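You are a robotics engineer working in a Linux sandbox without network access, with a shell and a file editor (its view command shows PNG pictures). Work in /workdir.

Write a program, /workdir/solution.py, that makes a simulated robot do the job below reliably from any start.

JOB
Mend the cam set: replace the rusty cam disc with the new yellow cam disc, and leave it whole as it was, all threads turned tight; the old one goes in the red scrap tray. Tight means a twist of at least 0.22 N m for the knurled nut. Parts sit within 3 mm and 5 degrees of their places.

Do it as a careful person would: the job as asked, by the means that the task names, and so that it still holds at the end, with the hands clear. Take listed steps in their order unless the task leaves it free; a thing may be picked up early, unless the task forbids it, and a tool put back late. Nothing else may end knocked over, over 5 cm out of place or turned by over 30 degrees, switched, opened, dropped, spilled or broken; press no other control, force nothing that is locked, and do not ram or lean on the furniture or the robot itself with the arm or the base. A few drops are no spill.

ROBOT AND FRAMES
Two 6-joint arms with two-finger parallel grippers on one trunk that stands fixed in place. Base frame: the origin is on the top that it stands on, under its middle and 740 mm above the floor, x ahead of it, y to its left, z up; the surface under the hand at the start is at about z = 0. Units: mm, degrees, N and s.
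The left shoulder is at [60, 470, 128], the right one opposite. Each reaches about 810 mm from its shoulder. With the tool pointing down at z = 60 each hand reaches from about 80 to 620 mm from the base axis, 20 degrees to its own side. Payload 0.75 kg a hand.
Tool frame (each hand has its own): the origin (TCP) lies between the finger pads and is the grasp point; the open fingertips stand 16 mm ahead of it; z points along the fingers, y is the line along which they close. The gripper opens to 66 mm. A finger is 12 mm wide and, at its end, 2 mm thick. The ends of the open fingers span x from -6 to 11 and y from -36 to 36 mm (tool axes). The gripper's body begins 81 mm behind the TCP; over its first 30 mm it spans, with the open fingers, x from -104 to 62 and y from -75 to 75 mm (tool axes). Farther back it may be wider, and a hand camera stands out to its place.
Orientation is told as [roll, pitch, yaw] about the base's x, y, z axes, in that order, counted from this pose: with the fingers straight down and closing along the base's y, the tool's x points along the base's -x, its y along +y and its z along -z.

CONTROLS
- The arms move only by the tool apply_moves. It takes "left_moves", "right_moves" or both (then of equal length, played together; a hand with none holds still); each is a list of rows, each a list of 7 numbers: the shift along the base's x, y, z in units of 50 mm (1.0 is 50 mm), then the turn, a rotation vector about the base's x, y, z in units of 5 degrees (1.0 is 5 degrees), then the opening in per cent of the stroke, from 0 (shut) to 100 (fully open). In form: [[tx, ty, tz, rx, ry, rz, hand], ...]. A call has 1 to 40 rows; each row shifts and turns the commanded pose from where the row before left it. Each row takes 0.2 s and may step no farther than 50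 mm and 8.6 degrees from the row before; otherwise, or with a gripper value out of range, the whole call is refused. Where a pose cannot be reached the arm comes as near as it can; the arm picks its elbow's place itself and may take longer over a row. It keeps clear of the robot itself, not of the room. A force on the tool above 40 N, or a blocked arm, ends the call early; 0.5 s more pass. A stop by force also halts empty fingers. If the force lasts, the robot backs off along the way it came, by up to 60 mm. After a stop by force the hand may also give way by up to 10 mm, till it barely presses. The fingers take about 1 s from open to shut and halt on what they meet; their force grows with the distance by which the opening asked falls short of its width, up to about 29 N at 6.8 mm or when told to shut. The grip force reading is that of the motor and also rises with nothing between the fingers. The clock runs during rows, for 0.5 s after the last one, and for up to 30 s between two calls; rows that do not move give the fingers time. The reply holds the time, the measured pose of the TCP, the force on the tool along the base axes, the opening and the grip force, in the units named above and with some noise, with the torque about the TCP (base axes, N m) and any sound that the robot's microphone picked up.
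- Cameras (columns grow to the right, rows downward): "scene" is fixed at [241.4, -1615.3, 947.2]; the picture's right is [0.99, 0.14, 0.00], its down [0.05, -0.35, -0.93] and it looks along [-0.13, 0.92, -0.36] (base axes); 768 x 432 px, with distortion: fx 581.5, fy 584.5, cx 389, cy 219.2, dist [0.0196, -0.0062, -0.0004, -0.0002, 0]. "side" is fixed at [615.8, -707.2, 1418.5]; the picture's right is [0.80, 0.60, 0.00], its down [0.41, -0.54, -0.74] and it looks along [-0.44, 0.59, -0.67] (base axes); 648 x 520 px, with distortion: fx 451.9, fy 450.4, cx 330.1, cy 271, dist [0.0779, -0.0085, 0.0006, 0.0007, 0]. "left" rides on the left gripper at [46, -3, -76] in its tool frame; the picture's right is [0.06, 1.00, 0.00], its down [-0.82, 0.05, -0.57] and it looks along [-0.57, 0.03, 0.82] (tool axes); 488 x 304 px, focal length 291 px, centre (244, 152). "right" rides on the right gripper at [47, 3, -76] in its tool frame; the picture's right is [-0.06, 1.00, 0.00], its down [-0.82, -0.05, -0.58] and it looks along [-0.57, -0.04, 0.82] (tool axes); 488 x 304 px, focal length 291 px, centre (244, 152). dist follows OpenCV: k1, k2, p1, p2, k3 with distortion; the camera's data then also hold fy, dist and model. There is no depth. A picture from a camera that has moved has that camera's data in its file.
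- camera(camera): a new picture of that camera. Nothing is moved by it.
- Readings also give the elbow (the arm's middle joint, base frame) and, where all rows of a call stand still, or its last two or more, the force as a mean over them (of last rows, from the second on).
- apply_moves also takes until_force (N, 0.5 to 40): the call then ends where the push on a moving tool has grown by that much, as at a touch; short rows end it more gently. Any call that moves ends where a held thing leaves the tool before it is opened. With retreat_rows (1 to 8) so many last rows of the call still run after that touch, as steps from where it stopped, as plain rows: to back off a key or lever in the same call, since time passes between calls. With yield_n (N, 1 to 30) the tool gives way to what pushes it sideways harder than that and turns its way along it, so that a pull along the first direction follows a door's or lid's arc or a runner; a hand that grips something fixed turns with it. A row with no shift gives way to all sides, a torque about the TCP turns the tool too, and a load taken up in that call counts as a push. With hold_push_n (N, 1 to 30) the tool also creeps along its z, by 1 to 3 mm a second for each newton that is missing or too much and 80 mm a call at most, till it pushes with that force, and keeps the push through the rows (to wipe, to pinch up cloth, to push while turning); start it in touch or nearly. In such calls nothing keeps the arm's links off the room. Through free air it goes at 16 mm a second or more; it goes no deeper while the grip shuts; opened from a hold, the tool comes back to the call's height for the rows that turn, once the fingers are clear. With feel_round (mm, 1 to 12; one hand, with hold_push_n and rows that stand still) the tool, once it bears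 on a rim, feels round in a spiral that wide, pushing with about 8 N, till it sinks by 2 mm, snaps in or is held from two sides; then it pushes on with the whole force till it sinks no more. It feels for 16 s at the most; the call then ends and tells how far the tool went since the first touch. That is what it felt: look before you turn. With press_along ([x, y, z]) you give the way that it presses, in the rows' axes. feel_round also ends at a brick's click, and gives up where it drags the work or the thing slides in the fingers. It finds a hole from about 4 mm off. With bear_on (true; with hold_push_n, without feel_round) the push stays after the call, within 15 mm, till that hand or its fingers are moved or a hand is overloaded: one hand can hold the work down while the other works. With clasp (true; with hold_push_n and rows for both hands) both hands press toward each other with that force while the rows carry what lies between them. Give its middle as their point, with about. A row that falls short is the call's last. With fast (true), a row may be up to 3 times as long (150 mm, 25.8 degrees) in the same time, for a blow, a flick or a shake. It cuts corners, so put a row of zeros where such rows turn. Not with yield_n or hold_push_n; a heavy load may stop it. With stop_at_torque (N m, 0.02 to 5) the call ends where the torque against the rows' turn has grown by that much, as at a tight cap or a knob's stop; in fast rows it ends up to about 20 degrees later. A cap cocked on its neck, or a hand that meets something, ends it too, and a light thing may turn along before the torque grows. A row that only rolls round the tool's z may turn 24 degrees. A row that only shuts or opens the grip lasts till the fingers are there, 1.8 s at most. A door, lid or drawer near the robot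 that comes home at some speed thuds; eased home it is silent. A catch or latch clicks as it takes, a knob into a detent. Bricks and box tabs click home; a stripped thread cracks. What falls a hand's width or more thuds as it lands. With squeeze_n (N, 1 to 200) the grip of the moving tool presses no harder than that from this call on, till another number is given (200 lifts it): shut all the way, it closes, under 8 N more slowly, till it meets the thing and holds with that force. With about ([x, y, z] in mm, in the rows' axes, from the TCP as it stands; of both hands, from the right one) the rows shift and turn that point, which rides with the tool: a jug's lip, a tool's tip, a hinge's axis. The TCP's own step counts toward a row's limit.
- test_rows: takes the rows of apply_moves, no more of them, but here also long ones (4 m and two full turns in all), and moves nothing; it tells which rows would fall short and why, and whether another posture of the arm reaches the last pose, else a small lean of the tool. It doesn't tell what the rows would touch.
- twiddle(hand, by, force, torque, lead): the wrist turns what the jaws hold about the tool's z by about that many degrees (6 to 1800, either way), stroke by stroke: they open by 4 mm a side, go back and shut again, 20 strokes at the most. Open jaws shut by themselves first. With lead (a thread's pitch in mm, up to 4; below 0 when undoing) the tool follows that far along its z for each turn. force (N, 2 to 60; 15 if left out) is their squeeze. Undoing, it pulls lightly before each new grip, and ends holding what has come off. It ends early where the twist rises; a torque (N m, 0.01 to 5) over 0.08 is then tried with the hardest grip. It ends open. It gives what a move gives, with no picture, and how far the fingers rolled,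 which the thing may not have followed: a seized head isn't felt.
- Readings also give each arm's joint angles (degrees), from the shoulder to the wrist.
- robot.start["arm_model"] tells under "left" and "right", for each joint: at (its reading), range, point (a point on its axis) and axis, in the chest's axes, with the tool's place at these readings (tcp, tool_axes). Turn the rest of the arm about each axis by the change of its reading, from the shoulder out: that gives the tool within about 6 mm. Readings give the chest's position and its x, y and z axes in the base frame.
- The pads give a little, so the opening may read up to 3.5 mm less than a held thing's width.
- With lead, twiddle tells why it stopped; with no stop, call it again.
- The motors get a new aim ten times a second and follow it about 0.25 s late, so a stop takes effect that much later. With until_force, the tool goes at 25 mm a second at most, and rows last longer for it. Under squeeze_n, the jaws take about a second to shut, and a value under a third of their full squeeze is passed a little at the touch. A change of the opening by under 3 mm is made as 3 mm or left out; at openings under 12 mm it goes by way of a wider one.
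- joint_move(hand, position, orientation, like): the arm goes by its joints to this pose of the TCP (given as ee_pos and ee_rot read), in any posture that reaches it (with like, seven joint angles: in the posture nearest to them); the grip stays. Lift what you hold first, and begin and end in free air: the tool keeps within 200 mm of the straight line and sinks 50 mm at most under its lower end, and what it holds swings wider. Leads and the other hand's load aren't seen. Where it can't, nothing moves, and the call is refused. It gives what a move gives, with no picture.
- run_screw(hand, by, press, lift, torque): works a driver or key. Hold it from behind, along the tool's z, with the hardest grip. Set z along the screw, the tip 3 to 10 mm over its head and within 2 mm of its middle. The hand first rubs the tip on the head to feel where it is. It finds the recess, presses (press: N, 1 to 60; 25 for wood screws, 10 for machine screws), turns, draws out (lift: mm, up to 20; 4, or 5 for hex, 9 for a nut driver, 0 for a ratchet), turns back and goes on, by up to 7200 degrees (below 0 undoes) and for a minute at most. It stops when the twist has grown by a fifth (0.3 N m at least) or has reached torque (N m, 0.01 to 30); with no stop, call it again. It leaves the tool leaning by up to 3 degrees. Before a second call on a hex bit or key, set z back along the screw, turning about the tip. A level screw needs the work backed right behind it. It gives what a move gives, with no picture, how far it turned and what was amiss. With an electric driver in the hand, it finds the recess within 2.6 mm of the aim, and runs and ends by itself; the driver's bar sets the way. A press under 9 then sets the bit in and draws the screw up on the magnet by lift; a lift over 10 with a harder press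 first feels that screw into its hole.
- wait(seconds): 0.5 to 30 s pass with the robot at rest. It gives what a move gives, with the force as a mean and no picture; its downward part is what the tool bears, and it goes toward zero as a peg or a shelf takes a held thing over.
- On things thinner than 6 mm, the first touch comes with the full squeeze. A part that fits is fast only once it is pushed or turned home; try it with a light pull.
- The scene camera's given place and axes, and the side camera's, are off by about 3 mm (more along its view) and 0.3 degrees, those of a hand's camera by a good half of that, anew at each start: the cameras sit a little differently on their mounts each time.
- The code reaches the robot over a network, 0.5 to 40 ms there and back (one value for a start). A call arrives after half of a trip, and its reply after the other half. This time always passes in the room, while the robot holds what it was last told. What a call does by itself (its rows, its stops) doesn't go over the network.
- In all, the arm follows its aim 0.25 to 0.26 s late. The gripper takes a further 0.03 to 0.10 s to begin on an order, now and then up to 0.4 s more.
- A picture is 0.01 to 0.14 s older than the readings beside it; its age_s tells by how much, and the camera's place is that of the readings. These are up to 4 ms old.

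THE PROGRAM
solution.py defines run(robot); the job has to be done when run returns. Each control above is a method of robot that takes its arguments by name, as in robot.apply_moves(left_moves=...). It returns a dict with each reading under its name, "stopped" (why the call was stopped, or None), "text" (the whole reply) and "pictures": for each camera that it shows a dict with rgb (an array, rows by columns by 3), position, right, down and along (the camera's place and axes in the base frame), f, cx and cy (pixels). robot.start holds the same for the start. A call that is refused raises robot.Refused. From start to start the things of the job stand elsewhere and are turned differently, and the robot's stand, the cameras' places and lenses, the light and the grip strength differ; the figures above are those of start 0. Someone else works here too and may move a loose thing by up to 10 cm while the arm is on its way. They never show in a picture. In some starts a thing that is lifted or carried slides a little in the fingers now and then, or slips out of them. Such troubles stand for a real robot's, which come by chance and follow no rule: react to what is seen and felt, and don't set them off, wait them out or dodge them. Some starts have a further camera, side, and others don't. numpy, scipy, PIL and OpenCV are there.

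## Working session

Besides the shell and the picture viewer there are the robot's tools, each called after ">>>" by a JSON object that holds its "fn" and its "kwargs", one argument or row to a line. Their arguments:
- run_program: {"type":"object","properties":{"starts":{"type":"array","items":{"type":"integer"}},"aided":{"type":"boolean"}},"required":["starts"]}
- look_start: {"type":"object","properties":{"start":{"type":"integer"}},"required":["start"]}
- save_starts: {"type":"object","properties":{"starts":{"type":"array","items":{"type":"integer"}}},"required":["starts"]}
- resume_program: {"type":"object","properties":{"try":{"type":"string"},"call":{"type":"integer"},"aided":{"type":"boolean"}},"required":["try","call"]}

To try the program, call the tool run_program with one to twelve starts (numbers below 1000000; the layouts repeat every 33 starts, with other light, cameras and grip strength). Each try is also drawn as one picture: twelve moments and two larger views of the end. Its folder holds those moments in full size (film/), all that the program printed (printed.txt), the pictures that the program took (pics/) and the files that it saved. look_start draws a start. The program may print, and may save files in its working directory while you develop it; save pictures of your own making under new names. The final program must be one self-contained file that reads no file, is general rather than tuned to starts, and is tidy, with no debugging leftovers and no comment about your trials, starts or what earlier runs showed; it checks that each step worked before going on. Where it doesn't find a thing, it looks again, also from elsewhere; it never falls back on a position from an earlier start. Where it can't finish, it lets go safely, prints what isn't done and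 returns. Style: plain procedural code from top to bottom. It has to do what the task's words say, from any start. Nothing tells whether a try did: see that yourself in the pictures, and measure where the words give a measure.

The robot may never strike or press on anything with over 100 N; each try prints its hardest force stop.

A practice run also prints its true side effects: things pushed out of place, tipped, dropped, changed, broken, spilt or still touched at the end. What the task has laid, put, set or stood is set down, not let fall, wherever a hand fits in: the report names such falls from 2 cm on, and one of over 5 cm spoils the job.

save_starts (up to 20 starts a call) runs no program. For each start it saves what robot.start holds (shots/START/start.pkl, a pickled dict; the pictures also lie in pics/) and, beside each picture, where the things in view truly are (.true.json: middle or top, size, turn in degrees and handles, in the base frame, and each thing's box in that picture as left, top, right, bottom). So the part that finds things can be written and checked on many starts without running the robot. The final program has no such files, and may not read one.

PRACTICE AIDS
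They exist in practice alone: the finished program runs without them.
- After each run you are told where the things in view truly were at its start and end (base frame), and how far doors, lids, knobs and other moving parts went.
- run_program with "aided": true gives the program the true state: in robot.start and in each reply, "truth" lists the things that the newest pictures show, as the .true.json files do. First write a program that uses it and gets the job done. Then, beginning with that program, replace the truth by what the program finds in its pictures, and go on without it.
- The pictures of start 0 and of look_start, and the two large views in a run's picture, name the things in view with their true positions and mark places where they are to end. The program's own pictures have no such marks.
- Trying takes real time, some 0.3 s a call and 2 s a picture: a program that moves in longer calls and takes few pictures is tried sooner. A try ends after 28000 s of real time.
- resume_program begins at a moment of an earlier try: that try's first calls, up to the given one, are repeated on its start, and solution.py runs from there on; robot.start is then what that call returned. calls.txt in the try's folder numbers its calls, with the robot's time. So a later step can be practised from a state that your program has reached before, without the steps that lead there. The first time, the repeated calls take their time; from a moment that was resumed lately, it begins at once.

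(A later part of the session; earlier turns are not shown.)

```bash
cd /workdir && sed -n 1,520p solution.py
```

```text
"""Replaces the rusty disc of the cam set with the yellow one and puts the old disc in the scrap tray."""
import itertools

import cv2
import numpy as np
from scipy.optimize import least_squares, minimize
from scipy.sparse.csgraph import dijkstra
from scipy.spatial import cKDTree
from scipy.spatial.transform import Rotation

# ---------------------------------------------------------------- arm geometry
UPPER_ARM, ELBOW_BEND, FOREARM, HAND = 305.94, 11.31, 300.0, 199.7
TOOL_DOWN = np.diag([-1.0, 1.0, -1.0])
LINK_TO_TOOL = np.array([[0.0, 0.0, 1.0], [0.0, 1.0, 0.0], [-1.0, 0.0, 0.0]])
UP = np.array([0.0, 0.0, 1.0])
STROKE, FINGERTIP, TIP_GAP = 66.0, 16.0, 65.6
# Spread of the unknown errors: joint zeros, sag, camera shift and turn, base tilt and height, link lengths.
ERROR_SPREAD = np.array([0.5, 1, 1, 3, 3, 3] + [0.3, 0.3, 0.5, 0.5] + [2, 2, 2, 0.25, 0.25, 0.25] + [0.4, 0.4, 1.0] + [0.6, 0.6])


def turn(axis, degrees):
    """Rotation matrices about one axis, for one angle or an array of them."""
    c, s = np.cos(np.radians(degrees)), np.sin(np.radians(degrees))
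    i, j = (axis + 1) % 3, (axis + 2) % 3
    m = np.zeros(np.shape(degrees) + (3, 3))
    m[..., axis, axis] = 1
    m[..., i, i] = m[..., j, j] = c
    m[..., j, i], m[..., i, j] = s, -s
    return m


def from_rotvec(degrees):
    return Rotation.from_rotvec(degrees, degrees=True).as_matrix()


def to_rotvec(matrix):
    return Rotation.from_matrix(matrix).as_rotvec(degrees=True)


def wrap(degrees):
    return (degrees + 180.0) % 360.0 - 180.0


def tool_axes(yaw, lean=0.0):
    """Fingers down and closing level; a positive lean turns the hand's camera toward the vertical."""
    return turn(2, yaw) @ turn(1, lean) @ TOOL_DOWN


def chain(shoulder, q, stretch=(0.0, 0.0)):
    """Elbow, wrist, tool point and tool axes at the joint angles q (last index: the six joints)."""
    q = np.asarray(q, float)
    swing = turn(2, q[..., 0])
    elbow = shoulder + (swing @ turn(1, q[..., 1] + ELBOW_BEND))[..., 2] * (UPPER_ARM + stretch[0])
    fore = swing @ turn(1, q[..., 1] + q[..., 2] - 90)
    wrist = elbow + fore[..., 0] * (FOREARM + stretch[1])
    axes = fore @ turn(0, q[..., 3]) @ turn(1, q[..., 4]) @ turn(0, q[..., 5]) @ LINK_TO_TOOL
    return elbow, wrist, wrist + axes[..., 2] * HAND, axes


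def joints(shoulder, point, axes):
    """Joint angles with the elbow up. A pose out of reach gives an arm that points at it, still a little bent."""
    w = point - axes[..., 2] * HAND - shoulder
    d = np.minimum(np.linalg.norm(w, axis=-1), UPPER_ARM + FOREARM - 8)
    swing = np.degrees(np.arctan2(w[..., 1], w[..., 0]))
    inner = np.arccos(np.clip((UPPER_ARM ** 2 + d ** 2 - FOREARM ** 2) / (2 * UPPER_ARM * d), -1, 1))
    lift = np.degrees(np.arctan2(np.hypot(w[..., 0], w[..., 1]), w[..., 2]) - inner) - ELBOW_BEND
    fold = np.arccos(np.clip((UPPER_ARM ** 2 + FOREARM ** 2 - d ** 2) / (2 * UPPER_ARM * FOREARM), -1, 1))
    bend = 180 - np.degrees(fold) + ELBOW_BEND
    m = np.swapaxes(turn(2, swing) @ turn(1, lift + bend - 90), -1, -2) @ axes @ LINK_TO_TOOL.T
    wrist = [np.arctan2(m[..., 1, 0], -m[..., 2, 0]), np.arccos(np.clip(m[..., 0, 0], -1, 1)), np.arctan2(m[..., 0, 1], m[..., 0, 2])]
    return np.stack([swing, lift, bend, *np.degrees(wrist)], axis=-1)


def true_tool(arm, q, errors=None):
    """Where the tool really is when the motors read q."""
    e = arm["errors"] if errors is None else errors
    q = np.asarray(q, float)
    elbow, wrist, point, axes = chain(arm["shoulder"], q)
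    swing = turn(2, q[..., 0])
    fore = swing @ turn(1, q[..., 1] + q[..., 2] - 90)
    load = wrist + 80 * axes[..., 2]
    pivots = [(arm["shoulder"], swing[..., 1], 300), (elbow, swing[..., 1], 300), (wrist, fore[..., 0], 80),
              (wrist, (fore @ turn(0, q[..., 3]))[..., 1], 80)]
    real = q + e[:6]
    for k, (pivot, axis, lever) in enumerate(pivots):
        real[..., k + 1] += e[6 + k] * np.sum(np.cross(UP, load - pivot) * axis, axis=-1) / lever
    _, _, point, axes = chain(np.zeros(3), real, e[19:21])
    tilt = turn(0, e[16]) @ turn(1, e[17])
    return arm["shoulder"] + e[18] * UP + point @ tilt.T, tilt @ axes


def true_camera(arm, q, errors=None):
    e = arm["errors"] if errors is None else errors
    point, axes = true_tool(arm, q, e)
    return point + axes @ (arm["mount"][0] + e[10:13]), axes @ from_rotvec(e[13:16]) @ arm["mount"][1]


def motor_pose(arm, point, axes):
    """The pose that the motors have to read for the tool to be truly at the given one."""
    p, r = np.array(point, float), np.array(axes, float)
    for _ in range(4):
        tp, tr = true_tool(arm, joints(arm["shoulder"], p, r))
        p, r = p + point - tp, axes @ np.swapaxes(tr, -1, -2) @ r
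    return p, r


# ---------------------------------------------------------------- cameras
def make_view(picture):
    u, _, vt = np.linalg.svd(np.array([picture["right"], picture["down"], picture["along"]], float).T)
    return {"rgb": np.asarray(picture["rgb"]), "at": np.array(picture["position"], float), "axes": u @ vt,
            "focal": np.array([picture["f"], picture.get("fy", picture["f"])], float),
            "centre": np.array([picture["cx"], picture["cy"]], float), "dist": picture.get("dist")}


def project(view, points):
    """Pixels of points in the base frame; points behind the camera land far outside the picture."""
    c = (np.asarray(points, float) - view["at"]) @ view["axes"]
    xy = np.where(c[..., 2:] > 5, c[..., :2] / np.maximum(c[..., 2:], 5), 50.0)
    if view["dist"] is not None:
        k1, k2, p1, p2, k3 = view["dist"]
        x, y = xy[..., 0], xy[..., 1]
        r2 = np.minimum(x * x + y * y, 2.0)
        gain = 1 + r2 * (k1 + r2 * (k2 + r2 * k3))
        xy = np.stack([x * gain + 2 * p1 * x * y + p2 * (r2 + 2 * x * x), y * gain + p1 * (r2 + 2 * y * y) + 2 * p2 * x * y], axis=-1)
    return xy * view["focal"] + view["centre"]


def on_plane(view, pixels, z=0.0):
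    """Where the rays through pixels of a hand's camera meet the plane at z."""
    xy = (np.asarray(pixels, float) - view["centre"]) / view["focal"]
    rays = np.concatenate([xy, np.ones(xy.shape[:-1] + (1,))], axis=-1) @ view["axes"].T
    rise = z - view["at"][2]
    return view["at"] + rays * abs(rise) / np.maximum(np.sign(rise) * rays[..., 2:], 0.02)


def table_mask(rgb):
    r, g, b = cv2.split(cv2.GaussianBlur(rgb.astype(np.float32), (0, 0), 1.2) + 2)
    return (g + b > 2.36 * r) & (np.abs(np.log(b / g)) < 0.22) & (g > 45)


# ---------------------------------------------------------------- calibration from the specks on the table and the fingertips
def find_specks(rgb):
    table = cv2.morphologyEx(table_mask(rgb).astype(np.uint8), cv2.MORPH_OPEN, np.ones((5, 5), np.uint8))
    _, labels, stats, _ = cv2.connectedComponentsWithStats(1 - table)
    table[stats[labels, cv2.CC_STAT_AREA] < 150] = 1
    inside = cv2.erode(table, np.ones((13, 13), np.uint8), borderValue=0) > 0
    if not inside.any():
        return np.zeros((0, 2))
    light = np.log(rgb[..., 1].astype(np.float32) + rgb[..., 2] + 10)
    dark = cv2.GaussianBlur(light, (0, 0), 4.0) - cv2.GaussianBlur(light, (0, 0), 1.4)
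    peaks = inside & (dark == cv2.dilate(dark, np.ones((9, 9), np.uint8))) & (dark > 6.5 * np.median(np.abs(dark[inside])))
    dv, du = np.mgrid[-5:6, -5:6]
    specks = []
    for v, u in zip(*np.nonzero(peaks)):
        d = dark[v - 5:v + 6, u - 5:u + 6]
        uu, vv = d[5, 7] + d[5, 3] - 2 * d[5, 5], d[7, 5] + d[3, 5] - 2 * d[5, 5]
        uv = (d[7, 7] + d[3, 3] - d[7, 3] - d[3, 7]) / 4
        if uu * vv - uv * uv > 0.17 * (uu + vv) ** 2:
            w = np.maximum(d - 0.35 * d[5, 5], 0)
            specks.append((u + np.sum(w * du) / w.sum(), v + np.sum(w * dv) / w.sum()))
    return np.array(specks).reshape(-1, 2)


def match_specks(view, specks, marks):
    """The number of the known mark behind each speck (-1: none), allowing for an error in the view's pose."""
    best = np.full(len(specks), -1)
    ground = on_plane(view, specks)
    pairs = np.array([(i, j) for i, near in enumerate(cKDTree(marks).query_ball_point(ground, 50)) for j in near])
    if len(pairs) < 6:
        return best
    shifts = marks[pairs[:, 1]] - ground[pairs[:, 0]]
    gaps = np.linalg.norm(shifts[:, None] - shifts[None], axis=-1)

    def seen(x, points):
        return project(dict(view, at=view["at"] + x[:3], axes=from_rotvec(x[3:]) @ view["axes"]), points)

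    for k in np.argsort(-np.exp(-gaps ** 2 / 18).sum(axis=1))[:12]:
        (i, j), x = pairs[gaps[k] < 4].T, np.zeros(6)
        for gate in (6, 4, 2.5, 1.5):
            if len(i) >= 3:
                x = least_squares(lambda x: np.r_[(seen(x, marks[j]) - specks[i]).ravel() / 0.7, x / [5, 5, 5, 2, 2, 2]],
                                  x, loss="soft_l1", max_nfev=8).x
                gap, j = cKDTree(seen(x, marks)).query(specks)
                i, j = np.nonzero(gap < gate)[0], j[gap < gate]
        if len(i) > np.sum(best >= 0):
            best[:] = -1
            best[i] = j
        if len(i) > max(10, 0.4 * len(specks)):
            break
    return best


def speck_misfit(arm, errors):
    """The marks that all sightings give under these errors, and each sighting's miss in pixels."""
    shot, mark, xy = arm["sight_shot"], arm["sight_mark"], arm["sight_ray"]
    at, axes = true_camera(arm, np.array(arm["shots"]), errors)
    at, axes = at[shot], axes[shot]
    rays = axes[:, :, 0] * xy[:, :1] + axes[:, :, 1] * xy[:, 1:] + axes[:, :, 2]
    depth = -at[:, 2] / rays[:, 2]
    ground = at + rays * depth[:, None]
    weight = depth ** -3.0
    marks = np.stack([np.bincount(mark, weight * ground[:, k]) for k in range(3)], axis=1) / np.bincount(mark, weight)[:, None]
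    c = np.einsum("ni,nij->nj", marks[mark] - at, axes)
    return marks, (c[:, :2] / c[:, 2:] - xy) * arm["focal"]


def in_tool_frame(arm, view, errors):
    return dict(view, at=arm["mount"][0] + errors[10:13], axes=from_rotvec(errors[13:16]) @ arm["mount"][1])


def find_fingertips(arm, view):
    """Pixels on the inner edges of the open fingertips, from the mean of the arm's pictures."""
    light, tips = cv2.GaussianBlur(np.mean([one["rgb"] for one in arm["views"]], axis=(0, 3)).astype(np.float32), (0, 0), 0.8), []
    for side in (1, -1):
        across = [[(x, side * y, FINGERTIP) for y in np.arange(26, 40, 0.05)] for x in (1.5, 2.75, 4)]
        uv = project(in_tool_frame(arm, view, arm["errors"]), across).astype(np.float32)
        shade = cv2.remap(light, uv[..., 0], uv[..., 1], cv2.INTER_LINEAR).mean(axis=0)
        k = np.argmax((shade[6:-30] - shade[30:-6]) / (shade[30:-6] + 30))
        tips.append(uv[1, k + 6 + np.argmin(np.abs(shade[k + 6:k + 31] - (shade[k] + shade[k + 36]) / 2))])
    return np.array(tips)


def learn_from(arm, view):
    """Adds a picture's specks to the arm's map of the table and refits the arm's errors. Tells if it knew enough of them."""
    arm["views"].append(view)
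    specks = find_specks(view["rgb"])
    specks = specks[np.linalg.norm(on_plane(view, specks) - view["at"], axis=1) < 600]
    if len(specks) < 8:
        return False
    marks = speck_misfit(arm, arm["errors"])[0] if arm["shots"] else np.zeros((0, 3))
    numbers = match_specks(view, specks, marks) if arm["shots"] else np.full(len(specks), -1)
    linked = np.sum(numbers >= 0) >= 8
    new = (numbers < 0) | ~linked
    numbers[new] = len(marks) + np.arange(new.sum())
    arm["sight_shot"] = np.r_[arm["sight_shot"], np.full(len(specks), len(arm["shots"]))]
    arm["sight_mark"] = np.r_[arm["sight_mark"], numbers]
    arm["sight_ray"] = np.vstack([arm["sight_ray"], (specks - view["centre"]) / view["focal"]])
    arm["shots"].append(view["q"])
    tips = find_fingertips(arm, view)

    def misfit(errors, soft):
        miss = speck_misfit(arm, errors)[1] / 0.3
        miss /= (1 + np.sum(miss ** 2, axis=1, keepdims=True) / soft ** 2) ** 0.25
        gap = np.ptp(on_plane(in_tool_frame(arm, view, errors), tips, FINGERTIP)[:, 1])
        return np.r_[miss.ravel(), np.arcsinh((gap - TIP_GAP) / 0.25), errors / ERROR_SPREAD]

    for soft in (20, 1):
        arm["errors"] = least_squares(misfit, arm["errors"], args=(soft,), x_scale=ERROR_SPREAD, max_nfev=6).x
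    for one in arm["views"]:
        place_view(arm, one)
    return bool(linked)


def place_view(arm, view):
    """Gives a picture of the arm's camera its true pose, by what is known of the arm's errors now."""
    view["at"], view["axes"] = true_camera(arm, view["q"])
    view["tool"] = true_tool(arm, view["q"])
    return view


# ---------------------------------------------------------------- the parts
# Edge of each top face as (angle, radius) corners, edge and flat of the bore there, thickness.
LOBE = [(-94, 22.4), (-25, 35.5), (25, 35.5), (94, 22.4)]
SHAPES = {
    "nut": {"outline": [(0, 16.6)], "bore": 6.2, "flat": None, "thick": 14},
    "collar": {"outline": [(0, 18.9)], "bore": 10.4, "flat": None, "thick": 8},
    "spacer": {"outline": [(0, 15.7)], "bore": 10.4, "flat": None, "thick": 10},
    "red": {"outline": [(-1.5, 20.4), (45, 20.4), (336, 33.4), (344, 33.4)], "bore": 11.4, "flat": 9.05, "thick": 8},
    "green": {"outline": [(a + b, r) for b in (0, 180) for a, r in ((-20, 32.4), (20, 32.4), (68, 21.4), (112, 21.4))],
              "bore": 11.4, "flat": 9.05, "thick": 8},
    "yellow": {"outline": LOBE, "bore": 11.4, "flat": 9.05, "thick": 8},
    "rusty": {"outline": LOBE, "bore": 10.4, "flat": 8.2, "thick": 8},
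}
# The pile from the top down, each part with the height of its seat; and the heights of the shaft's shoulder and tip.
PILE = [("knurled nut", "nut", 100), ("thrust collar", "collar", 92), ("red cam disc", "red", 84), ("upper spacer", "spacer", 74),
        ("green cam disc", "green", 66), ("lower spacer", "spacer", 56), ("rusty cam disc", "rusty", 48)]
SHOULDER, THREAD_TOP, PITCH = 98.0, 111.0, 1.5
BLUR = 0.15
MIRROR = np.diag([1.0, -1.0, 1.0])


def radius_of(kind):
    return max(r for _, r in SHAPES[kind]["outline"]) + 0.5


def rims(kind, step=5):
    """The outer and the inner edge of a part's top face, in the part's own axes."""
    shape, angles = SHAPES[kind], np.arange(0, 360, step)
    rays = turn(2, angles)[..., 0]
    outer = np.interp(angles, *np.transpose(shape["outline"]), period=360)
    inner = np.minimum(shape["bore"], (shape["flat"] or 99) / np.maximum(-rays[:, 1], 0.01))
    return rays * outer[:, None], rays * inner[:, None]


def edge_points(kind):
    """Points along both edges of the top face, and the directions that lead off the face there."""
    points, normals = [], []
    for rim, side in zip(rims(kind, 0.5), (1, -1)):
        along = np.roll(rim, -1, 0) - np.roll(rim, 1, 0)
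        lengths = np.linalg.norm(along, axis=1)
        k = np.unique((np.cumsum(lengths) / 3.6).astype(int), return_index=True)[1]
        points.append(rim[k])
        normals.append(side * np.cross(along[k], UP) / lengths[k, None])
    return np.vstack(points), np.vstack(normals)


def colours_at(view, points):
    """The picture's colours at points in the base frame (two leading indices); NaN outside the picture."""
    if "smooth" not in view:
        view["smooth"] = cv2.GaussianBlur(view["rgb"].astype(np.float32), (0, 0), 0.7)
    uv = project(view, points).astype(np.float32)
    return cv2.remap(view["smooth"], uv[..., 0], uv[..., 1], cv2.INTER_LINEAR, borderValue=(np.nan,) * 3)


def likeness(kind, rgb):
    """From -1 to 1: how well each colour suits a thing of this kind."""
    r, g, b = np.moveaxis(np.log(rgb + 8.0), -1, 0)
    warm, cool, light = r - g, g - b, (r + g + b) / 3
    margins = {
        "yellow": [(cool - 0.3) / 0.2, (0.5 - warm) / 0.15, (warm + 0.1) / 0.1],
        "spacer": [(cool - 0.2) / 0.2, (0.6 - warm) / 0.15, (warm + 0.1) / 0.1],
        "rusty": [(warm - 0.12) / 0.15, (0.85 - warm) / 0.15, (cool - 0.1) / 0.15],
        "red": [(warm - 0.25) / 0.2, (0.25 + 0.1 * warm - cool) / 0.12],
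        "green": [(cool - 0.17) / 0.12, (-warm - 0.25) / 0.15],
        "blue": [(-cool - 0.25) / 0.15, (-warm - 0.15) / 0.15],
        "collar": [(warm + 0.22) / 0.12, (0.25 - warm) / 0.1, (0.25 - np.abs(cool)) / 0.1, (4.6 - light) / 0.3],
        "nut": [(warm + 0.22) / 0.12, (0.25 - warm) / 0.1, (0.25 - np.abs(cool)) / 0.1, (light - 4.3) / 0.3],
    }[kind]
    return np.nan_to_num(np.clip(np.min(margins, axis=0), -1, 1))


def match_shape(views, kind, centre, axes, reach, yaws, others=()):
    """The best score, top centre and axes of a part that lies within reach of the centre, in the plane of the axes.
    The places of other parts are left out."""
    res, size = (0.75 if reach < 30 else 1.5), radius_of(kind) + 4.5
    n, m = int((reach + size) / res), int(size / res)
    grid = np.stack([*np.meshgrid(np.arange(-n, n + 1), np.arange(-n, n + 1)), np.zeros((2 * n + 1,) * 2)], axis=-1) * res
    points = centre + grid @ axes.T
    suits = np.mean([likeness(kind, colours_at(view, points)) for view in views], axis=0).astype(np.float32)
    for other in others:
        suits[np.linalg.norm((points - other)[..., :2], axis=-1) < 17] = -1
    best = (-1.0, centre, axes)
    for yaw in yaws:
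        face = np.zeros((2 * m + 1,) * 2, np.uint8)
        cv2.fillPoly(face, [np.round(((rim @ turn(2, yaw).T)[:, :2] / res + m) * 16).astype(np.int32) for rim in rims(kind)], 1, shift=4)
        around = (cv2.distanceTransform(1 - face, cv2.DIST_L2, 3) < 4.5 / res) & (face == 0)
        scores = cv2.matchTemplate(suits, (face / face.sum() - around / around.sum()).astype(np.float32) / 2, cv2.TM_CCORR)
        _, score, _, (u, v) = cv2.minMaxLoc(scores)
        if score > best[0]:
            best = (score, centre + axes @ grid[v + m, u + m], axes @ turn(2, yaw))
    return best


def find_edges(view, kind, centre, axes, span):
    """Model points and normals, the pixels where the face's colour ends near each, and the edge's normal in the picture.
    Points behind the view's covers (level discs, as centre and radius) are left out."""
    def tones(rgb):
        root = np.sqrt(np.maximum(rgb, 0) + 4)
        return 2.2 * root - 1.2 * root.mean(axis=-1, keepdims=True)

    points, normals = edge_points(kind)
    outer, inner = rims(kind)
    face = colours_at(view, centre + np.array([inner + t * (outer - inner) for t in (0.3, 0.55, 0.8)]) @ axes.T)
    suits = likeness(kind, face)
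    face = tones(np.median(np.nan_to_num(face[suits >= min(np.percentile(suits, 85), 0.1)]), axis=0))
    if kind in ("collar", "spacer"):
        # Their sides look like their tops, so the top's edge shows only where no side is in view.
        hidden = np.sum((normals @ axes.T) * (view["at"] - centre - points @ axes.T), axis=1) < 8
        points, normals = points[hidden], normals[hidden]
    for top, radius in view.get("covers", []):
        rays = view["at"] - centre - points @ axes.T
        free = np.linalg.norm(view["at"] - rays * (view["at"][2] - top[2]) / rays[:, 2:] - top, axis=1) > radius + span
        points, normals = points[free], normals[free]
    steps = np.linspace(-span - 0.6, span + 0.6, 41)
    lines = centre + (points[:, None] + steps[:, None] * normals[:, None]) @ axes.T
    apart = np.linalg.norm(tones(colours_at(view, lines)) - face, axis=-1)
    gain, before = np.nan_to_num(apart[:, 4:] - apart[:, :-4]), np.nan_to_num(apart[:, :-4], nan=99)
    alike = 1.2 + 0.12 * np.linalg.norm(face)
    k, rows = np.argmax(gain / (1 + (before / alike) ** 2), axis=1), np.arange(len(points))
    for _ in range(6):
        k = k + (gain[rows, np.minimum(k + 1, 36)] > gain[rows, k])
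    good = (k > 0) & (k < 36) & (gain[rows, k] > 0.14 * span) & (before[rows, np.maximum(k - 6, 0)] < 2.5 * alike)
    pixels = project(view, lines[rows, k + 2])
    along = project(view, lines[rows, k + 2] + np.cross(UP, normals) @ axes.T) - pixels
    across = along[:, ::-1] * [1, -1] / np.maximum(np.linalg.norm(along, axis=1, keepdims=True), 1e-6)
    return points[good], normals[good], pixels[good], across[good], len(points)


def fit_part(views, kind, centre, axes, spread, frame=np.eye(3)):
    """Refines a part's top centre and axes from its edges, which blur may all shift alike. The spread (mm and degrees,
    in the frame's axes) tells how far each may be off. Also gives the share of the edge that lies where the model has it."""
    def pose(x):
        return centre + frame @ x[:3], from_rotvec(frame @ x[3:6]) @ axes

    def misses(x):
        c, r = pose(x)
        return np.concatenate([np.sum((project(view, c + (points + x[6] * normals) @ r.T) - pixels) * across, axis=1)
                               for view, (points, normals, pixels, across, _) in zip(views, found)])

    x, prior = np.zeros(7), np.r_[spread, BLUR] ** -2.0
    for span, soft in ((2.8, 5.0), (2.2, 2.5), (1.8, 1.2), (1.5, 0.8)):
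        found = [find_edges(view, kind, *pose(x), span) for view in views]
        for _ in range(3):
            miss = misses(x)
            slope = np.stack([(misses(x + 0.01 * step) - miss) / 0.01 for step in np.eye(7)], axis=1)
            weight = 1 / (1 + (miss / soft) ** 2)
            x = x - np.linalg.solve(slope.T @ (slope * weight[:, None]) + np.diag(prior), slope.T @ (weight * miss) + prior * x)
    return *pose(x), np.sum(np.abs(misses(x)) < 1.3) / max(sum(edges[4] for edges in found), 1)


def yaw_of(axes):
    return np.degrees(np.arctan2(axes[..., 1, 0], axes[..., 0, 0]))


def spot_part(view, kind, centre, axes, reach, swivel, spread, frame=np.eye(3), others=()):
    """A part's top centre, axes and edge share, sought within reach (mm) and swivel (degrees) of a guess, or None.
    The axes of a disc that lies face down are mirrored."""
    keyed, found = SHAPES[kind]["flat"] is not None, []
    for side in ([np.eye(3), MIRROR] if keyed and swivel >= 180 else [np.eye(3)]):
        score, c, r = match_shape([view], kind, centre, axes @ side, reach, np.arange(-swivel, swivel + 1, 6) if keyed else [0], others)
        if score > 0.45:
            for half in ([0, 180] if kind == "green" and swivel >= 180 else [0]):
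                found.append(fit_part([view], kind, c, r @ turn(2, half), [*spread[:5], spread[5] if keyed else 0.01], frame))
        if kind in ("green", "rusty"):
            break
    found = [f for f in found if f[2] > 0.4]
    return max(found, key=lambda f: f[2]) if found else None


def holds_for(kind, leans):
    """Ways to grip a part: its top centre and axes in the tool's frame, the width between the fingers, and a cost."""
    shape, holds = SHAPES[kind], []
    outer = rims(kind, 2)[0]
    depth = shape["thick"] - {"nut": 3.5, "spacer": 2.8, "collar": 2.4}.get(kind, 1.8)
    tip = np.array([2.5 if shape["flat"] else 0.5, 0.0, FINGERTIP])
    for angle in range(0, 360, 10):
        x, y, _ = (outer @ turn(2, angle)).T
        one, other, width = np.mean(x[y > y.max() - 0.25]), np.mean(x[y < y.min() + 0.25]), np.ptp(y) + 1
        if width < 60.5 and abs(one - other) < 5.5:
            for lean in leans:
                between = turn(2, angle) @ [(one + other) / 2, (y.max() + y.min()) / 2, 5 * np.sin(np.radians(abs(lean))) - depth]
                axes = tool_axes(angle, lean).T
                holds.append({"centre": tip - axes @ between, "axes": axes, "width": width, "cost": 2.5 * width + 1.5 * abs(lean)})
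    return {key: np.array([hold[key] for hold in holds]) for key in holds[0]}


def tool_for(hold, centre, axes):
    """The tool's pose when the part in this hold (or in each of several) has its top centre and axes there."""
    tool = axes @ np.swapaxes(hold["axes"], -1, -2)
    return centre - (tool @ hold["centre"][..., None])[..., 0], tool


# ---------------------------------------------------------------- keeping clear of things
# Balls (x, y, z, radius) that cover the hand in its own axes, beginning with what it may hold and the fingers.
HELD_BALLS = [(26, 0, 10, 8), (-26, 0, 10, 8)]
FINGER_BALLS = HELD_BALLS + [(2, 36, 8, 8), (2, -36, 8, 8), (0, 42, -18, 16), (0, -42, -18, 16), (0, 46, -50, 22), (0, -46, -50, 22)]
HAND_BALLS = np.array(FINGER_BALLS + [(0, y, -98, 28) for y in (-50, -18, 18, 50)]
                      + [(-50, 0, -118, 28), (-84, 0, -106, 30), (46, 0, -86, 18), (0, 0, -135, 40), (0, 0, -168, 36), (0, 0, -200, 36)], float)
# The trunk as rods (end, end, radius).
TRUNK = [((0, 0, 0), (0, 0, 30), 50), ((0, 0, 60), (0, 0, 90), 36), ((0, 0, 100), (-175, 0, 570), 20), ((-175, 0, 690), (-100, 0, 680), 55)]
# The leaflet is a wedge: half its length, and its cross-section (y, z) from the front edge over the top to the back.
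LEAFLET_HALF, LEAFLET_SECTION = 210.0, np.array([(-97.0, 0.0), (53.0, 265.0), (97.0, 0.0)])
TRAY_HALF, TRAY_HEIGHT, TRAY_FLOOR = np.array([75.0, 60.0]), 30.0, 4.0
JOINT_LOW, JOINT_HIGH = np.array([-150, -80, 46, -120, 15, -170]), np.array([150, 68, 164, 120, 123, 170])


def arm_balls(arm, q):
    """Centres and radii of balls that cover the arm at the joint angles q, the hand's first."""
    elbow, wrist = chain(arm["shoulder"], q + arm["errors"][:6])[:2]
    point, axes = true_tool(arm, q)
    crook = arm["shoulder"] + (turn(2, q[..., 0]) @ turn(1, q[..., 1]))[..., 2] * 300
    links = [wrist + t * (elbow - wrist) for t in np.arange(1, 11) / 10] + [crook + t * (arm["shoulder"] - crook) for t in np.arange(5) / 8]
    hand = point[..., None, :] + HAND_BALLS[:, :3] @ np.swapaxes(axes, -1, -2)
    return np.concatenate([hand, np.stack(links, axis=-2)], axis=-2), np.r_[HAND_BALLS[:, 3], [27] * 9, 36, [30] * 5]


def to_segment(points, a, b):
    a, b = np.asarray(a, float), np.asarray(b, float)
    t = np.clip((points - a) @ (b - a) / np.dot(b - a, b - a), 0, 1)
    return np.linalg.norm(points - a - t[..., None] * (b - a), axis=-1)


def to_cylinder(points, place, radius, height):
    out = np.linalg.norm(points[..., :2] - place[:2], axis=-1) - radius
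    return np.hypot(np.maximum(out, 0), np.maximum(points[..., 2] - height, 0))


def to_leaflet(points, pose):
    x, y, z = np.moveaxis((points - pose * [1, 1, 0]) @ turn(2, pose[2]), -1, 0)
    front, top, back = LEAFLET_SECTION
    across = np.minimum(*(to_segment(np.stack([y, z], axis=-1), foot, top) for foot in (front, back)))
    inside = np.abs(z) < np.interp(y, *LEAFLET_SECTION.T)
    return np.hypot(np.maximum(np.abs(x) - LEAFLET_HALF, 0), np.where(inside, 0, across))


def to_tray(points, pose):
    local = (points - pose * [1, 1, 0]) @ turn(2, pose[2])
    return np.linalg.norm(np.maximum(np.abs(local) - [*TRAY_HALF, TRAY_HEIGHT], 0), axis=-1)


def distances(world, points):
    """How far the points are from each thing on the table, less a margin for that thing."""
    parts, stack = world["parts"], world["stack"]
    pile = max([48] + [part["centre"][2] for part in parts if part["on_shaft"]])
    gaps = {"trunk": np.min([to_segment(points, a, b) - r for a, b, r in TRUNK], axis=0) - 8,
            "bases": np.min([to_cylinder(points, arm["shoulder"], 105, 120) for arm in world["arms"]], axis=0) - 10,
            "leaflet": to_leaflet(points, world["leaflet"]) - 10,
            "tray": to_tray(points, world["tray"]) - 5,
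            "stack": np.min([to_cylinder(points, stack, *size) for size in ((51, 14), (37, min(pile, 92)), (19, pile), (10, THREAD_TOP))], axis=0) - 3}
    for part in parts:
        if not part["on_shaft"] and not part["held"]:
            gaps[part["name"]] = to_cylinder(points, part["centre"], radius_of(part["kind"]) - 4, part["centre"][2])
    return gaps


def room_round(world, arm, q, touching=(), alone=False):
    """The least room (mm) round the arm at the joint angles q. The fingers may meet the things named as touching.
    Alone, it takes no heed of the other arm."""
    centres, radii = arm_balls(arm, q)
    gaps = dict(distances(world, centres), table=centres[..., 2] - 6)
```

```bash
cd /workdir && sed -n 520,1000p solution.py
```

```text
    gaps = dict(distances(world, centres), table=centres[..., 2] - 6)
    for other in world["arms"]:
        if other is not arm and not alone:
            gaps["other arm"] = cKDTree(arm_balls(other, other["q"])[0]).query(centres)[0] - 60
    first = 0 if arm["hold"] else len(HELD_BALLS)
    return np.min([(gap - radii)[..., len(FINGER_BALLS) if name in touching else first:].min(axis=-1) for name, gap in gaps.items()], axis=0)


def clearance(world, arm, q, touching=()):
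    """How far a pose is from touching anything or from a joint's limit, once the other arm has made way."""
    return np.minimum(room_round(world, arm, q, touching, True), 3.0 * np.minimum(q - JOINT_LOW, JOINT_HIGH - q).min(axis=-1))


# ---------------------------------------------------------------- moving
# How far (degrees) each joint tends to miss a small step.
JERK = np.array([0.12, 0.15, 0.15, 0.05, 0.05, 0.05])
HIGH = 310.0  # at this height the fingers pass over everything on the table


def take_readings(arm, reply):
    side = arm["side"]
    arm["read"] = (np.array(reply[side + "_ee_pos"], float),
                   Rotation.from_euler("xyz", reply[side + "_ee_rot"], degrees=True).as_matrix() @ TOOL_DOWN)
    arm["q"] = joints(arm["shoulder"], *arm["read"])
    arm["twist"] = float(reply[side + "_moment"][2])
    arm["opening"] = float(reply[side + "_opening"])


def make_arm(start, side):
    shoulder = np.array(start["chest position"], float) + start["arm_model"][side]["point"][1]
    arm = {"side": side, "shoulder": shoulder, "errors": np.zeros(len(ERROR_SPREAD)), "grip": 100.0, "hold": None, "views": [], "tuned": False, "shots": [],
           "sight_shot": np.zeros(0, int), "sight_mark": np.zeros(0, int), "sight_ray": np.zeros((0, 2))}
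    take_readings(arm, start)
    view = make_view(start["pictures"][side])
    point, axes = arm["aim"] = arm["read"]
    arm["home"] = (np.array([shoulder[0] + 250, shoulder[1], HIGH]), TOOL_DOWN)
    arm["mount"] = (axes.T @ (view["at"] - point), axes.T @ view["axes"])
    arm["focal"] = view["focal"]
    return arm


def tool_now(arm):
    return true_tool(arm, arm["q"])


def look(robot, arm):
    """A picture from the hand's camera, once the arm has come to rest."""
    take_readings(arm, robot.wait(seconds=0.5))
    view = make_view(robot.camera(camera=arm["side"])["pictures"][arm["side"]])
    axes = view["axes"] @ arm["mount"][1].T
    view["q"] = joints(arm["shoulder"], view["at"] - axes @ arm["mount"][0], axes)
    return place_view(arm, view)


def joints_for(arm, point, axes):
    return joints(arm["shoulder"], *motor_pose(arm, point, axes))


def softness(q):
    """How far gravity offsets each joint's command from its reading, and how far the command leads before friction gives."""
    elbow, wrist, _, axes = chain(np.zeros(3), q)
    hand, elbow = (np.sum(point * turn(2, q[..., 0])[..., 0], axis=-1)[..., None] for point in (wrist + 80 * axes[..., 2], elbow))
    load = (hand + 0.5 * elbow) / 500 * np.eye(6)[1] + (hand - elbow) / 300 * np.eye(6)[2]
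    return load * [0, -1.07, -0.65, 0, 0, 0], [0.24, 0.2, 0.1, 0.14, 0.13, 0.25] + load * [0, 0.45, 0.4, 0, 0, 0]


def drive(robot, arm, path, free=True, rest=0, **options):
    """Takes the joints along a path, a row a step, and tells if a stop that was asked for ended it. The rows count
    from the commanded pose, which is not reported: it is tracked, and set right by the readings when the hand is free."""
    path = np.minimum(np.vstack([path] + [path[-1]] * rest), JOINT_HIGH + 1)
    sag, slack = softness(path)
    lead = slack * np.clip(np.diff(np.vstack([arm["q"], path]), axis=0) / 0.12, -1, 1)
    lead[len(path) - rest:] = lead[-1 - rest]
    aims, longest = [arm["aim"]], 2.9 if options.get("fast") else 1
    for point, axes in zip(*chain(arm["shoulder"], path + lead + sag)[2:]):
        (start, start_axes), swing = aims[-1], to_rotvec(axes @ aims[-1][1].T)
        n = int(max(np.linalg.norm(point - start) / 49, np.linalg.norm(swing) / 8.4) / longest) + 1
        aims += [(start + t * (point - start), from_rotvec(t * swing) @ start_axes) for t in np.arange(1, n + 1) / n]
    for first in range(0, len(aims) - 1, 40):
        batch = aims[first:first + 41]
        rows = [np.r_[(b[0] - a[0]) / 50, to_rotvec(b[1] @ a[1].T) / 5, arm["grip"]].tolist() for a, b in zip(batch, batch[1:])]
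        reply = robot.apply_moves(**{arm["side"] + "_moves": rows}, **options)
        take_readings(arm, reply)
        if "out of reach" in reply["text"]:
            arm["aim"] = arm["read"]
            raise RuntimeError("the " + arm["side"] + " arm fell short")
        if reply["stopped"]:
            arm["aim"] = arm["read"]
            if "row's line" in reply["text"]:
                point, axes = min(batch, key=lambda aim: np.linalg.norm(aim[0] - arm["read"][0]))
                arm["aim"] = (np.r_[point[:2], arm["read"][0][2]], axes)
            if "left the tool" in reply["stopped"] or not options.keys() & {"until_force", "stop_at_torque"}:
                raise RuntimeError(reply["stopped"])
            return True
    arm["aim"] = aims[-1]
    if free:
        sag, slack = softness(arm["q"])
        lag = np.clip(joints(arm["shoulder"], *arm["aim"]) - sag - arm["q"], -slack, slack)
        arm["aim"] = chain(arm["shoulder"], arm["q"] + sag + lag)[2:]
    return False


def set_fingers(robot, arm, opening, wait=True):
    arm["grip"] = float(min(100 * opening / STROKE, 100))
    if wait:
        take_readings(arm, robot.apply_moves(**{arm["side"] + "_moves": [[0, 0, 0, 0, 0, 0, arm["grip"]]]}))


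def line_to(arm, point, axes, step=15.0):
    """A joint path along the straight line from where the tool is."""
    start, start_axes = tool_now(arm)
    swing = to_rotvec(axes @ start_axes.T)
    n = int(max(np.linalg.norm(point - start) / step, np.linalg.norm(swing) / 6)) + 1
    t = np.arange(1, n + 1)[:, None] / n
    return joints_for(arm, start + t * (point - start), from_rotvec(t * swing) @ start_axes)


def nudge(arm, point, axes):
    """A small step toward a pose. The big joints move by jerks, so they keep still where the wrist can make up for them."""
    points, turns = true_tool(arm, arm["q"] + np.vstack([np.zeros(6), np.eye(6)]))
    poses = np.c_[points - point, 1.2 * to_rotvec(turns @ axes.T)]
    miss, slopes, found = poses[0], (poses[1:] - poses[0]).T, []
    for used in np.c_[list(np.ndindex(2, 2, 2)), np.ones((8, 3))]:
        step = np.linalg.lstsq(slopes * used, -miss, rcond=None)[0]
        found.append((np.sum((slopes @ step + miss) ** 2) + np.sum((slopes * used * JERK) ** 2), *step))
    return arm["q"] + [min(found)[1:]]


def settle(robot, arm, point, axes, within):
    """Goes straight to a nearby pose and corrects until the tool is there."""
    for k in range(11):
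        now, now_axes = tool_now(arm)
        off, twisted = np.linalg.norm(now - point), np.linalg.norm(to_rotvec(now_axes @ axes.T))
        if max(off, 0.6 * twisted) < within * (1 + 0.18 * k):
            return
        if off > 6 and k > 3:
            break
        drive(robot, arm, line_to(arm, point, axes) if off > 16 or twisted > 8 else nudge(arm, point, axes), rest=1)
    raise RuntimeError("the hand is held back")


def feel_down(robot, arm, point, force):
    """Lowers the tool toward a point until it bears on something. Tells how far above the point it stays."""
    drive(robot, arm, line_to(arm, point - 8 * UP, tool_now(arm)[1], 5.0), free=False, until_force=force)
    return tool_now(arm)[0][2] - point[2]


def lower_onto(robot, arm, point):
    """Sets the held part down by touch; an early stop may be the joints' friction, so it feels again more firmly."""
    gap = feel_down(robot, arm, point, 5)
    return gap if gap < 2.5 else feel_down(robot, arm, point, 8)


def rise(robot, arm, height, step=15.0):
    point, axes = tool_now(arm)
    if point[2] < height:
        drive(robot, arm, line_to(arm, np.array([point[0], point[1], height]), axes, step))


def rows_needed(arm, a, b):
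    """About how many rows the straight way between two sets of joint angles takes."""
    points, axes = chain(arm["shoulder"], a + (b - a) * np.linspace(0, 1, 7).reshape((-1,) + (1,) * np.ndim(a + b)))[2:]
    cosines = (np.sum(axes[1:] * axes[:-1], axis=(-1, -2)) - 1) / 2
    return np.maximum(np.linalg.norm(np.diff(points, axis=0), axis=-1) / 38, np.degrees(np.arccos(np.clip(cosines, -1, 1))) / 7.2).sum(axis=0)


def follow(robot, arm, corners):
    """Goes by the joints from corner to corner."""
    path = []
    for a, b in zip([arm["q"], *corners], corners):
        n = int(rows_needed(arm, a, b)) + 1
        path += [a + (b - a) * k / n for k in range(1, n + 1)]
    drive(robot, arm, np.array(path))


def waypoints(world, arm, goal, spare):
    """Joint angles of clear poses above both ends of a way, and of some spare ones scattered round it."""
    ends, poses = np.array([arm["q"], goal]), []
    for q, point, axes in zip(ends, *chain(arm["shoulder"], ends)[2:]):
        out = (point - arm["shoulder"]) * [1, 1, 0]
        for height, reach in ((point[2] + 40, 999), (160, 999), (215, 999), (265, 480), (HIGH, 430), (HIGH, 330), (HIGH, 220), (140, 220)):
            place = arm["shoulder"] * [1, 1, 0] + min(reach / np.linalg.norm(out), 1) * out + max(height, point[2]) * UP
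            poses += [joints(arm["shoulder"], place, upper) for upper in ([axes] if height < HIGH else [axes, tool_axes(q[0])])]
    dice = np.random.default_rng(spare)
    scattered = ends[0] + dice.uniform(-0.3, 1.3, (8 * spare, 6)) * (ends[1] - ends[0]) + dice.normal(0, [15, 15, 20, 8, 20, 30], (8 * spare, 6))
    poses, scattered = (np.array(qs)[clearance(world, arm, np.array(qs)) > least] for qs, least in ((poses, 6), (scattered, 15)))
    return np.vstack([ends, poses, scattered[chain(arm["shoulder"], scattered)[3][:, 2, 2] < -0.6][:spare]])


def plan_route(world, arm, goal, spare, margin):
    """Corners (joint angles) of the shortest way to the goal that keeps the margin clear, or None."""
    nodes = waypoints(world, arm, goal, spare)
    room = room_round(world, arm, nodes)
    cost, checked = rows_needed(arm, nodes[:, None], nodes[None]) + 1.0, set()
    while True:
        before = dijkstra(cost, indices=0, return_predecessors=True)[1]
        if before[1] < 0:
            return None
        route = [1]
        while route[0] != 0:
            route.insert(0, before[route[0]])
        legs = [leg for leg in zip(route, route[1:]) if leg not in checked]
        if not legs:
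            return nodes[route[1:]]
        for a, b in legs:
            t = np.linspace(0, 1, int(3 * cost[a, b]) + 3)
            wanted = np.minimum(margin, np.minimum(room[a] + 4 * t * cost[a, b], room[b] + 4 * (1 - t) * cost[a, b]) - 3)
            if np.all(room_round(world, arm, nodes[a] + t[:, None] * (nodes[b] - nodes[a])) >= wanted):
                checked.add((a, b))
            else:
                cost[a, b] = cost[b, a] = 0


def take_route(robot, world, arm, point, axes):
    """Takes the tool to a pose by a clear way. Tells if there was one."""
    for spare, margin in ((1, 14), (50, 14), (110, 7)):
        corners = plan_route(world, arm, joints_for(arm, point, axes), spare, margin)
        if corners is not None:
            follow(robot, arm, corners)
            return True
    return False


def send_home(robot, world, arm):
    if np.linalg.norm(arm["read"][0] - arm["home"][0]) > 50 and not take_route(robot, world, arm, *arm["home"]):
        raise RuntimeError("the " + arm["side"] + " arm cannot make way")


def travel(robot, world, arm, point, axes):
    """Sends the other arm out of the way and takes this one to a pose. Tells if there was a clear way."""
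    send_home(robot, world, next(other for other in world["arms"] if other is not arm))
    return take_route(robot, world, arm, point, axes)


def go_to(robot, world, arm, point, axes):
    if not travel(robot, world, arm, point, axes):
        raise RuntimeError("there is no clear way for the " + arm["side"] + " arm")


# ---------------------------------------------------------------- the first survey of the table
AREA_X, AREA_Y = np.arange(-450.0, 851.0, 5.0), np.arange(-700.0, 701.0, 5.0)
AREA = np.stack([*np.meshgrid(AREA_X, AREA_Y), np.zeros((len(AREA_Y), len(AREA_X)))], axis=-1)


def read_map(view, picture, points):
    """A one-channel picture's values at points in the base frame (two leading indices); 0 outside of it."""
    uv = project(view, points).astype(np.float32)
    return cv2.remap(picture.astype(np.float32), uv[..., 0], uv[..., 1], cv2.INTER_LINEAR)


def area_map(view, kind, z):
    """How well the colour at each cell of the table's area, at height z, suits the kind (0 to 1)."""
    return read_map(view, np.maximum(likeness(kind, cv2.GaussianBlur(view["rgb"].astype(np.float32), (0, 0), 0.8)), 0), AREA + z * UP)


def blur(cells, mm):
    return cv2.GaussianBlur(cells, (0, 0), mm / 5.0)


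def best_cell(cells):
    k = np.unravel_index(np.argmax(cells), cells.shape)
    return AREA[k].copy(), float(cells[k])


def find_leaflet(views, stack):
    """Place and yaw of the leaflet, which faces the cam set: where it covers the most white and the least table."""
    maps = []
    for view in views:
        rgb, table = cv2.GaussianBlur(view["rgb"].astype(np.float32), (0, 0), 1.0), table_mask(view["rgb"])
        level = np.median(rgb[table][:, 1]) if table.sum() > 500 else 130.0
        plain = (np.ptp(rgb, axis=-1) < 0.17 * rgb.max(axis=-1)) & (rgb[..., 0] > 0.97 * rgb[..., 2] - 12)
        white = plain * np.clip((rgb[..., 1] / level - 0.75) / 0.4, 0, 1)
        maps.append(np.where(table, -1.0, 1.2 * white - 0.2).astype(np.float32) * view["trust"])
    front, top, back = LEAFLET_SECTION
    sheets = [[(-LEAFLET_HALF, *front), (LEAFLET_HALF, *front), (LEAFLET_HALF, *end), (-LEAFLET_HALF, *end)] for end in (top, back)]
    gussets = [[(x, *front), (x, *(0.25 * front + 0.75 * top)), (x, *back), (x, *back)] for x in (-130, 130)]
    faces = np.array(sheets + gussets)
    card = np.array([(x, *(front + t * (top - front))) for x in np.linspace(-0.95, 0.95, 9) * LEAFLET_HALF for t in np.linspace(0.05, 0.95, 7)])

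    def placed(points, pose):
        return points @ np.swapaxes(turn(2, pose[..., 2]), -1, -2) + pose[..., None, :] * [1, 1, 0]

    def covered(pose, scales):
        total = 0.0
        for view, picture, scale in zip(views, maps, scales):
            mask = np.zeros(picture.shape, np.uint8)
            for face in project(view, placed(faces, pose)):
                if np.abs(face).max() < 8000:
                    cv2.fillConvexPoly(mask, np.round(face * 8).astype(np.int32), 1, shift=3)
            total += cv2.mean(picture, mask)[0] * cv2.countNonZero(mask) * scale
        return total

    places = AREA[::5, ::5].reshape(-1, 3)
    places = places[np.abs(np.linalg.norm(places - stack, axis=1) - 400) < 250]
    facing = np.degrees(np.arctan2(*(stack - places).T[1::-1])) + 90
    poses = np.vstack([places + np.outer(facing + aside, UP) for aside in range(-40, 41, 8)])
    value = sum(read_map(view, picture, placed(card, poses)).mean(axis=1) for view, picture in zip(views, maps))
    poses = poses[np.argsort(-value)[:60]]
    scales = [(max(np.linalg.norm(view["at"] - poses[0] * [1, 1, 0]), 400) / view["focal"][0] / 350) ** 2 for view in views]
    pose = max(poses, key=lambda pose: covered(pose, scales))
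    for size in (25, 10):
        pose = minimize(lambda pose: -covered(pose, scales), pose, method="Nelder-Mead",
                        options={"initial_simplex": pose + np.vstack([np.zeros(3), np.diag([size, size, size / 4])]), "maxfev": 70}).x
    return pose, covered(pose, scales)


def find_tray(views):
    """Middle and yaw of the red tray, and how well it shows."""
    red = sum(area_map(view, "red", 18) * view["trust"] for view in views)
    u, v = np.meshgrid(np.arange(-24, 25) * 5.0, np.arange(-24, 25) * 5.0)
    found = []
    for yaw in range(0, 180, 6):
        along, across = np.abs(np.stack([u, v], axis=-1) @ turn(2, yaw)[:2, :2]).transpose(2, 0, 1)
        out = np.maximum(along - 75, across - 60)
        inside, around = out < 0, (out > 3) & (out < 25)
        place, score = best_cell(cv2.filter2D(red, -1, inside / inside.sum() - 0.7 * around / around.sum()))
        found.append((score, yaw, *place))
    score, yaw, *place = max(found)
    return np.array(place), yaw, score


def find_stack(views):
    """Where the red, green and blue discs show above each other, and how well."""
    total = 0
    for view in views:
        red = area_map(view, "red", 90)
        red = np.clip(8 * (blur(red, 16) - 1.5 * blur(red, 45)), 0, 1)
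        green, blue = (np.clip(14 * blur(area_map(view, kind, z), 20), 0, 1) for kind, z in (("green", 70), ("blue", 36)))
        table = np.clip(3 * blur(read_map(view, table_mask(view["rgb"]), AREA), 40), 0, 1)
        total = total + view["trust"] * red * (0.3 + green + blue) * table
    return best_cell(total)


def find_yellow(views):
    yellow = sum(area_map(view, "yellow", 8) * view["trust"] * np.clip(2 * blur(read_map(view, table_mask(view["rgb"]), AREA), 35), 0, 1) for view in views)
    return best_cell(blur(yellow, 18) - blur(yellow, 50))


def map_bare_table(views):
    """For each cell of the table's area, how far it is from the nearest thing or edge."""
    bare = np.zeros(AREA.shape[:2], bool)
    for view in views:
        table = cv2.morphologyEx(table_mask(view["rgb"]).astype(np.uint8), cv2.MORPH_CLOSE, np.ones((7, 7), np.uint8))
        bare |= (read_map(view, table, AREA) > 0.5) & (np.linalg.norm(AREA - view["at"], axis=-1) < 650)
    return 5.0 * cv2.distanceTransform(np.pad(bare, 1).astype(np.uint8), cv2.DIST_L2, 5)[1:-1, 1:-1]


# ---------------------------------------------------------------- finding, taking and putting down a part
# How far a part may be off its guessed pose (mm, degrees) when it lies flat, and when it is between the fingers.
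LYING, GRIPPED = [5, 5, 0.05, 0.05, 0.05, 10], [3, 3, 3, 0.7, 6, 6]
CLEAR = THREAD_TOP + 13


def thickness(part):
    return SHAPES[part["kind"]]["thick"]


def reach_of(arm, points):
    return np.linalg.norm((points - arm["shoulder"])[..., :2], axis=-1)


def look_at(robot, world, arm, target, distance, yaw=None):
    """A picture of the target from a clear pose that is near, or near the given yaw; None if there is no such pose."""
    yaws, leans = np.reshape(np.meshgrid(np.arange(0, 360, 15), (10, 0, -15, -30, -45)), (2, -1))
    axes = tool_axes(yaws, leans)
    rays = axes @ [-0.36, 0, 0.93] * distance
    points = target - rays - axes @ arm["mount"][0]
    q = joints_for(arm, points, axes)
    gaps = distances(world, target - np.linspace(0.25, 1, 9)[:, None, None] * rays)
    hidden = np.maximum(25 - np.min([gaps[name] for name in ("trunk", "leaflet", "stack")], axis=(0, 1)), 0)
    cost = rows_needed(arm, arm["q"], q) + 0.3 * np.abs(leans) + 0.6 * hidden + (0 if yaw is None else 0.4 * np.abs(wrap(yaws - yaw)))
    cost[clearance(world, arm, q) < (8 if arm["tuned"] else 25)] = np.inf
    for k in np.argsort(cost)[:5]:
        if np.isfinite(cost[k]) and travel(robot, world, arm, points[k], axes[k]):
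            return look(robot, arm)
    return None


def study(robot, world, arm, target):
    """Pictures of a place from several sides, from which the arm also learns its errors."""
    swing, views, known = joints(arm["shoulder"], target, TOOL_DOWN)[0], [], 0
    for aside, distance in ((0, 270), (75, 210), (-75, 210), (0, 170), (40, 300), (-40, 300), (130, 230), (-130, 230)):
        view = look_at(robot, world, arm, target, distance, swing + aside)
        if view is not None:
            views.append(view)
            known += learn_from(arm, view)
        if known >= 4:
            arm["tuned"] = True
            return views
    raise RuntimeError("the marks on the table are not to be seen")


def tune(robot, world, arm, place):
    """Lets an arm that does not know its errors yet study bare table, as near to a place as it can with ease."""
    if not arm["tuned"]:
        cost = np.linalg.norm(AREA - place, axis=-1) + 3 * np.maximum(reach_of(arm, AREA) - 420, 0) + 4 * np.maximum(70 - world["bare"], 0)
        study(robot, world, arm, best_cell(-cost)[0] + np.random.default_rng(len(arm["views"])).normal(0, [20, 20, 0]))


def places_of_others(world, part):
    return [other["centre"] for other in world["parts"] if other is not part and other["sure"] and not other["held"]]


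def sight(world, view, part):
    """Corrects the pose of a part on the table from a near picture. Tells if the part is in it."""
    others = places_of_others(world, part)
    found = spot_part(view, part["kind"], part["centre"], part["axes"], 14, 12, LYING, others=others) if part["sure"] else None
    if found is None or found[2] < 0.62:
        found = spot_part(view, part["kind"], part["centre"], part["axes"], 29, 180, LYING, others=others)
    part["sure"] = found is not None
    if part["sure"]:
        part["centre"], part["axes"] = found[:2]
    return part["sure"]


def locate(robot, world, part):
    """Seeks a part on the table: where it was last, round that place, and then wherever the arms can look."""
    last = np.r_[part["centre"][:2], thickness(part)]
    around = last + turn(2, np.arange(0, 360, 60)) @ [150, 0, 0]
    everywhere = AREA[::36, ::36][world["bare"][::36, ::36] > 0] + thickness(part) * UP
    for target in [last, *around, *sorted(everywhere, key=lambda target: np.linalg.norm(target - last))]:
        arm = min(world["arms"], key=lambda arm: reach_of(arm, target) - 130 * (arm is world["worker"]))
        tune(robot, world, arm, target)
        view = look_at(robot, world, arm, target, 300)
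        others = places_of_others(world, part)
        for _ in range(0 if view is None else 2):
            yaws = np.arange(0, 360, 15) if SHAPES[part["kind"]]["flat"] else [0]
            score, part["centre"], _ = match_shape([view], part["kind"], target, np.eye(3), 170, yaws, others)
            near = look_at(robot, world, arm, part["centre"], 145) if score > 0.3 else None
            if near is not None and sight(world, near, part):
                return
            others.append(part["centre"])
    part.update(centre=last, on_shaft=part["slipped"])
    raise RuntimeError("it is nowhere on the table")


def vantage(point, axes):
    """A place above a gripping pose from which the hand's camera has the whole part in view."""
    return point + 36 * UP + 14 * axes[..., 0]


def choose_hold(world, arm, part, leans, seat=None):
    """The best way for an arm to take the part where it is, and to bring it to its seat if that is given; or None."""
    holds = holds_for(part["kind"], leans)
    holds["axes"] = holds["axes"] @ (MIRROR if np.linalg.det(part["axes"]) < 0 else np.eye(3))
    cost, q, room = holds["cost"], arm["q"], np.inf
    for centre, axes in [(part["centre"], part["axes"])] + ([seat] if seat else []):
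        points, tools = tool_for(holds, centre, axes)
        on_shaft = centre[2] > 30
        above = points + (CLEAR - part["seat"]) * UP if on_shaft else vantage(points, tools)
        for share in (0, 0.5, 1):
            q, before = joints_for(arm, points + share * (above - points), tools), q
            touching = () if share == 1 else ("stack",) if on_shaft else ("table", "tray", part["name"])
            room = np.minimum(room, clearance(world, arm, q, touching))
            cost = cost + 0.5 * rows_needed(arm, before, q) + np.maximum(62 - q[:, 2], 0)
    cost = np.where(room > 0, cost + 2 * np.maximum(10 - room, 0), np.inf)
    k = np.argmin(cost)
    return dict({key: holds[key][k] for key in holds}, cost=cost[k], part=part) if np.isfinite(cost[k]) else None


def shut_on(robot, arm, hold):
    """Lowers the open fingers round the part and shuts them. Tells if what they hold is as wide as the part."""
    part = hold["part"]
    point, axes = tool_for(hold, part["centre"], part["axes"])
    settle(robot, arm, point + 13 * UP, axes, 1.4)
    settle(robot, arm, point, axes, 0.9)
    set_fingers(robot, arm, 0)
    if -6 < arm["opening"] - hold["width"] < 2.5:
        arm["hold"], part["held"] = hold, True
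    else:
        if arm["opening"] < 8:
            rise(robot, arm, point[2] + 25)
        set_fingers(robot, arm, hold["width"] + 12)
    return part["held"]


def let_go(robot, arm):
    hold, arm["hold"] = arm["hold"], None
    point, axes = tool_now(arm)
    hold["part"].update(held=False, centre=point + axes @ hold["centre"])
    set_fingers(robot, arm, hold["width"] + 12)
```

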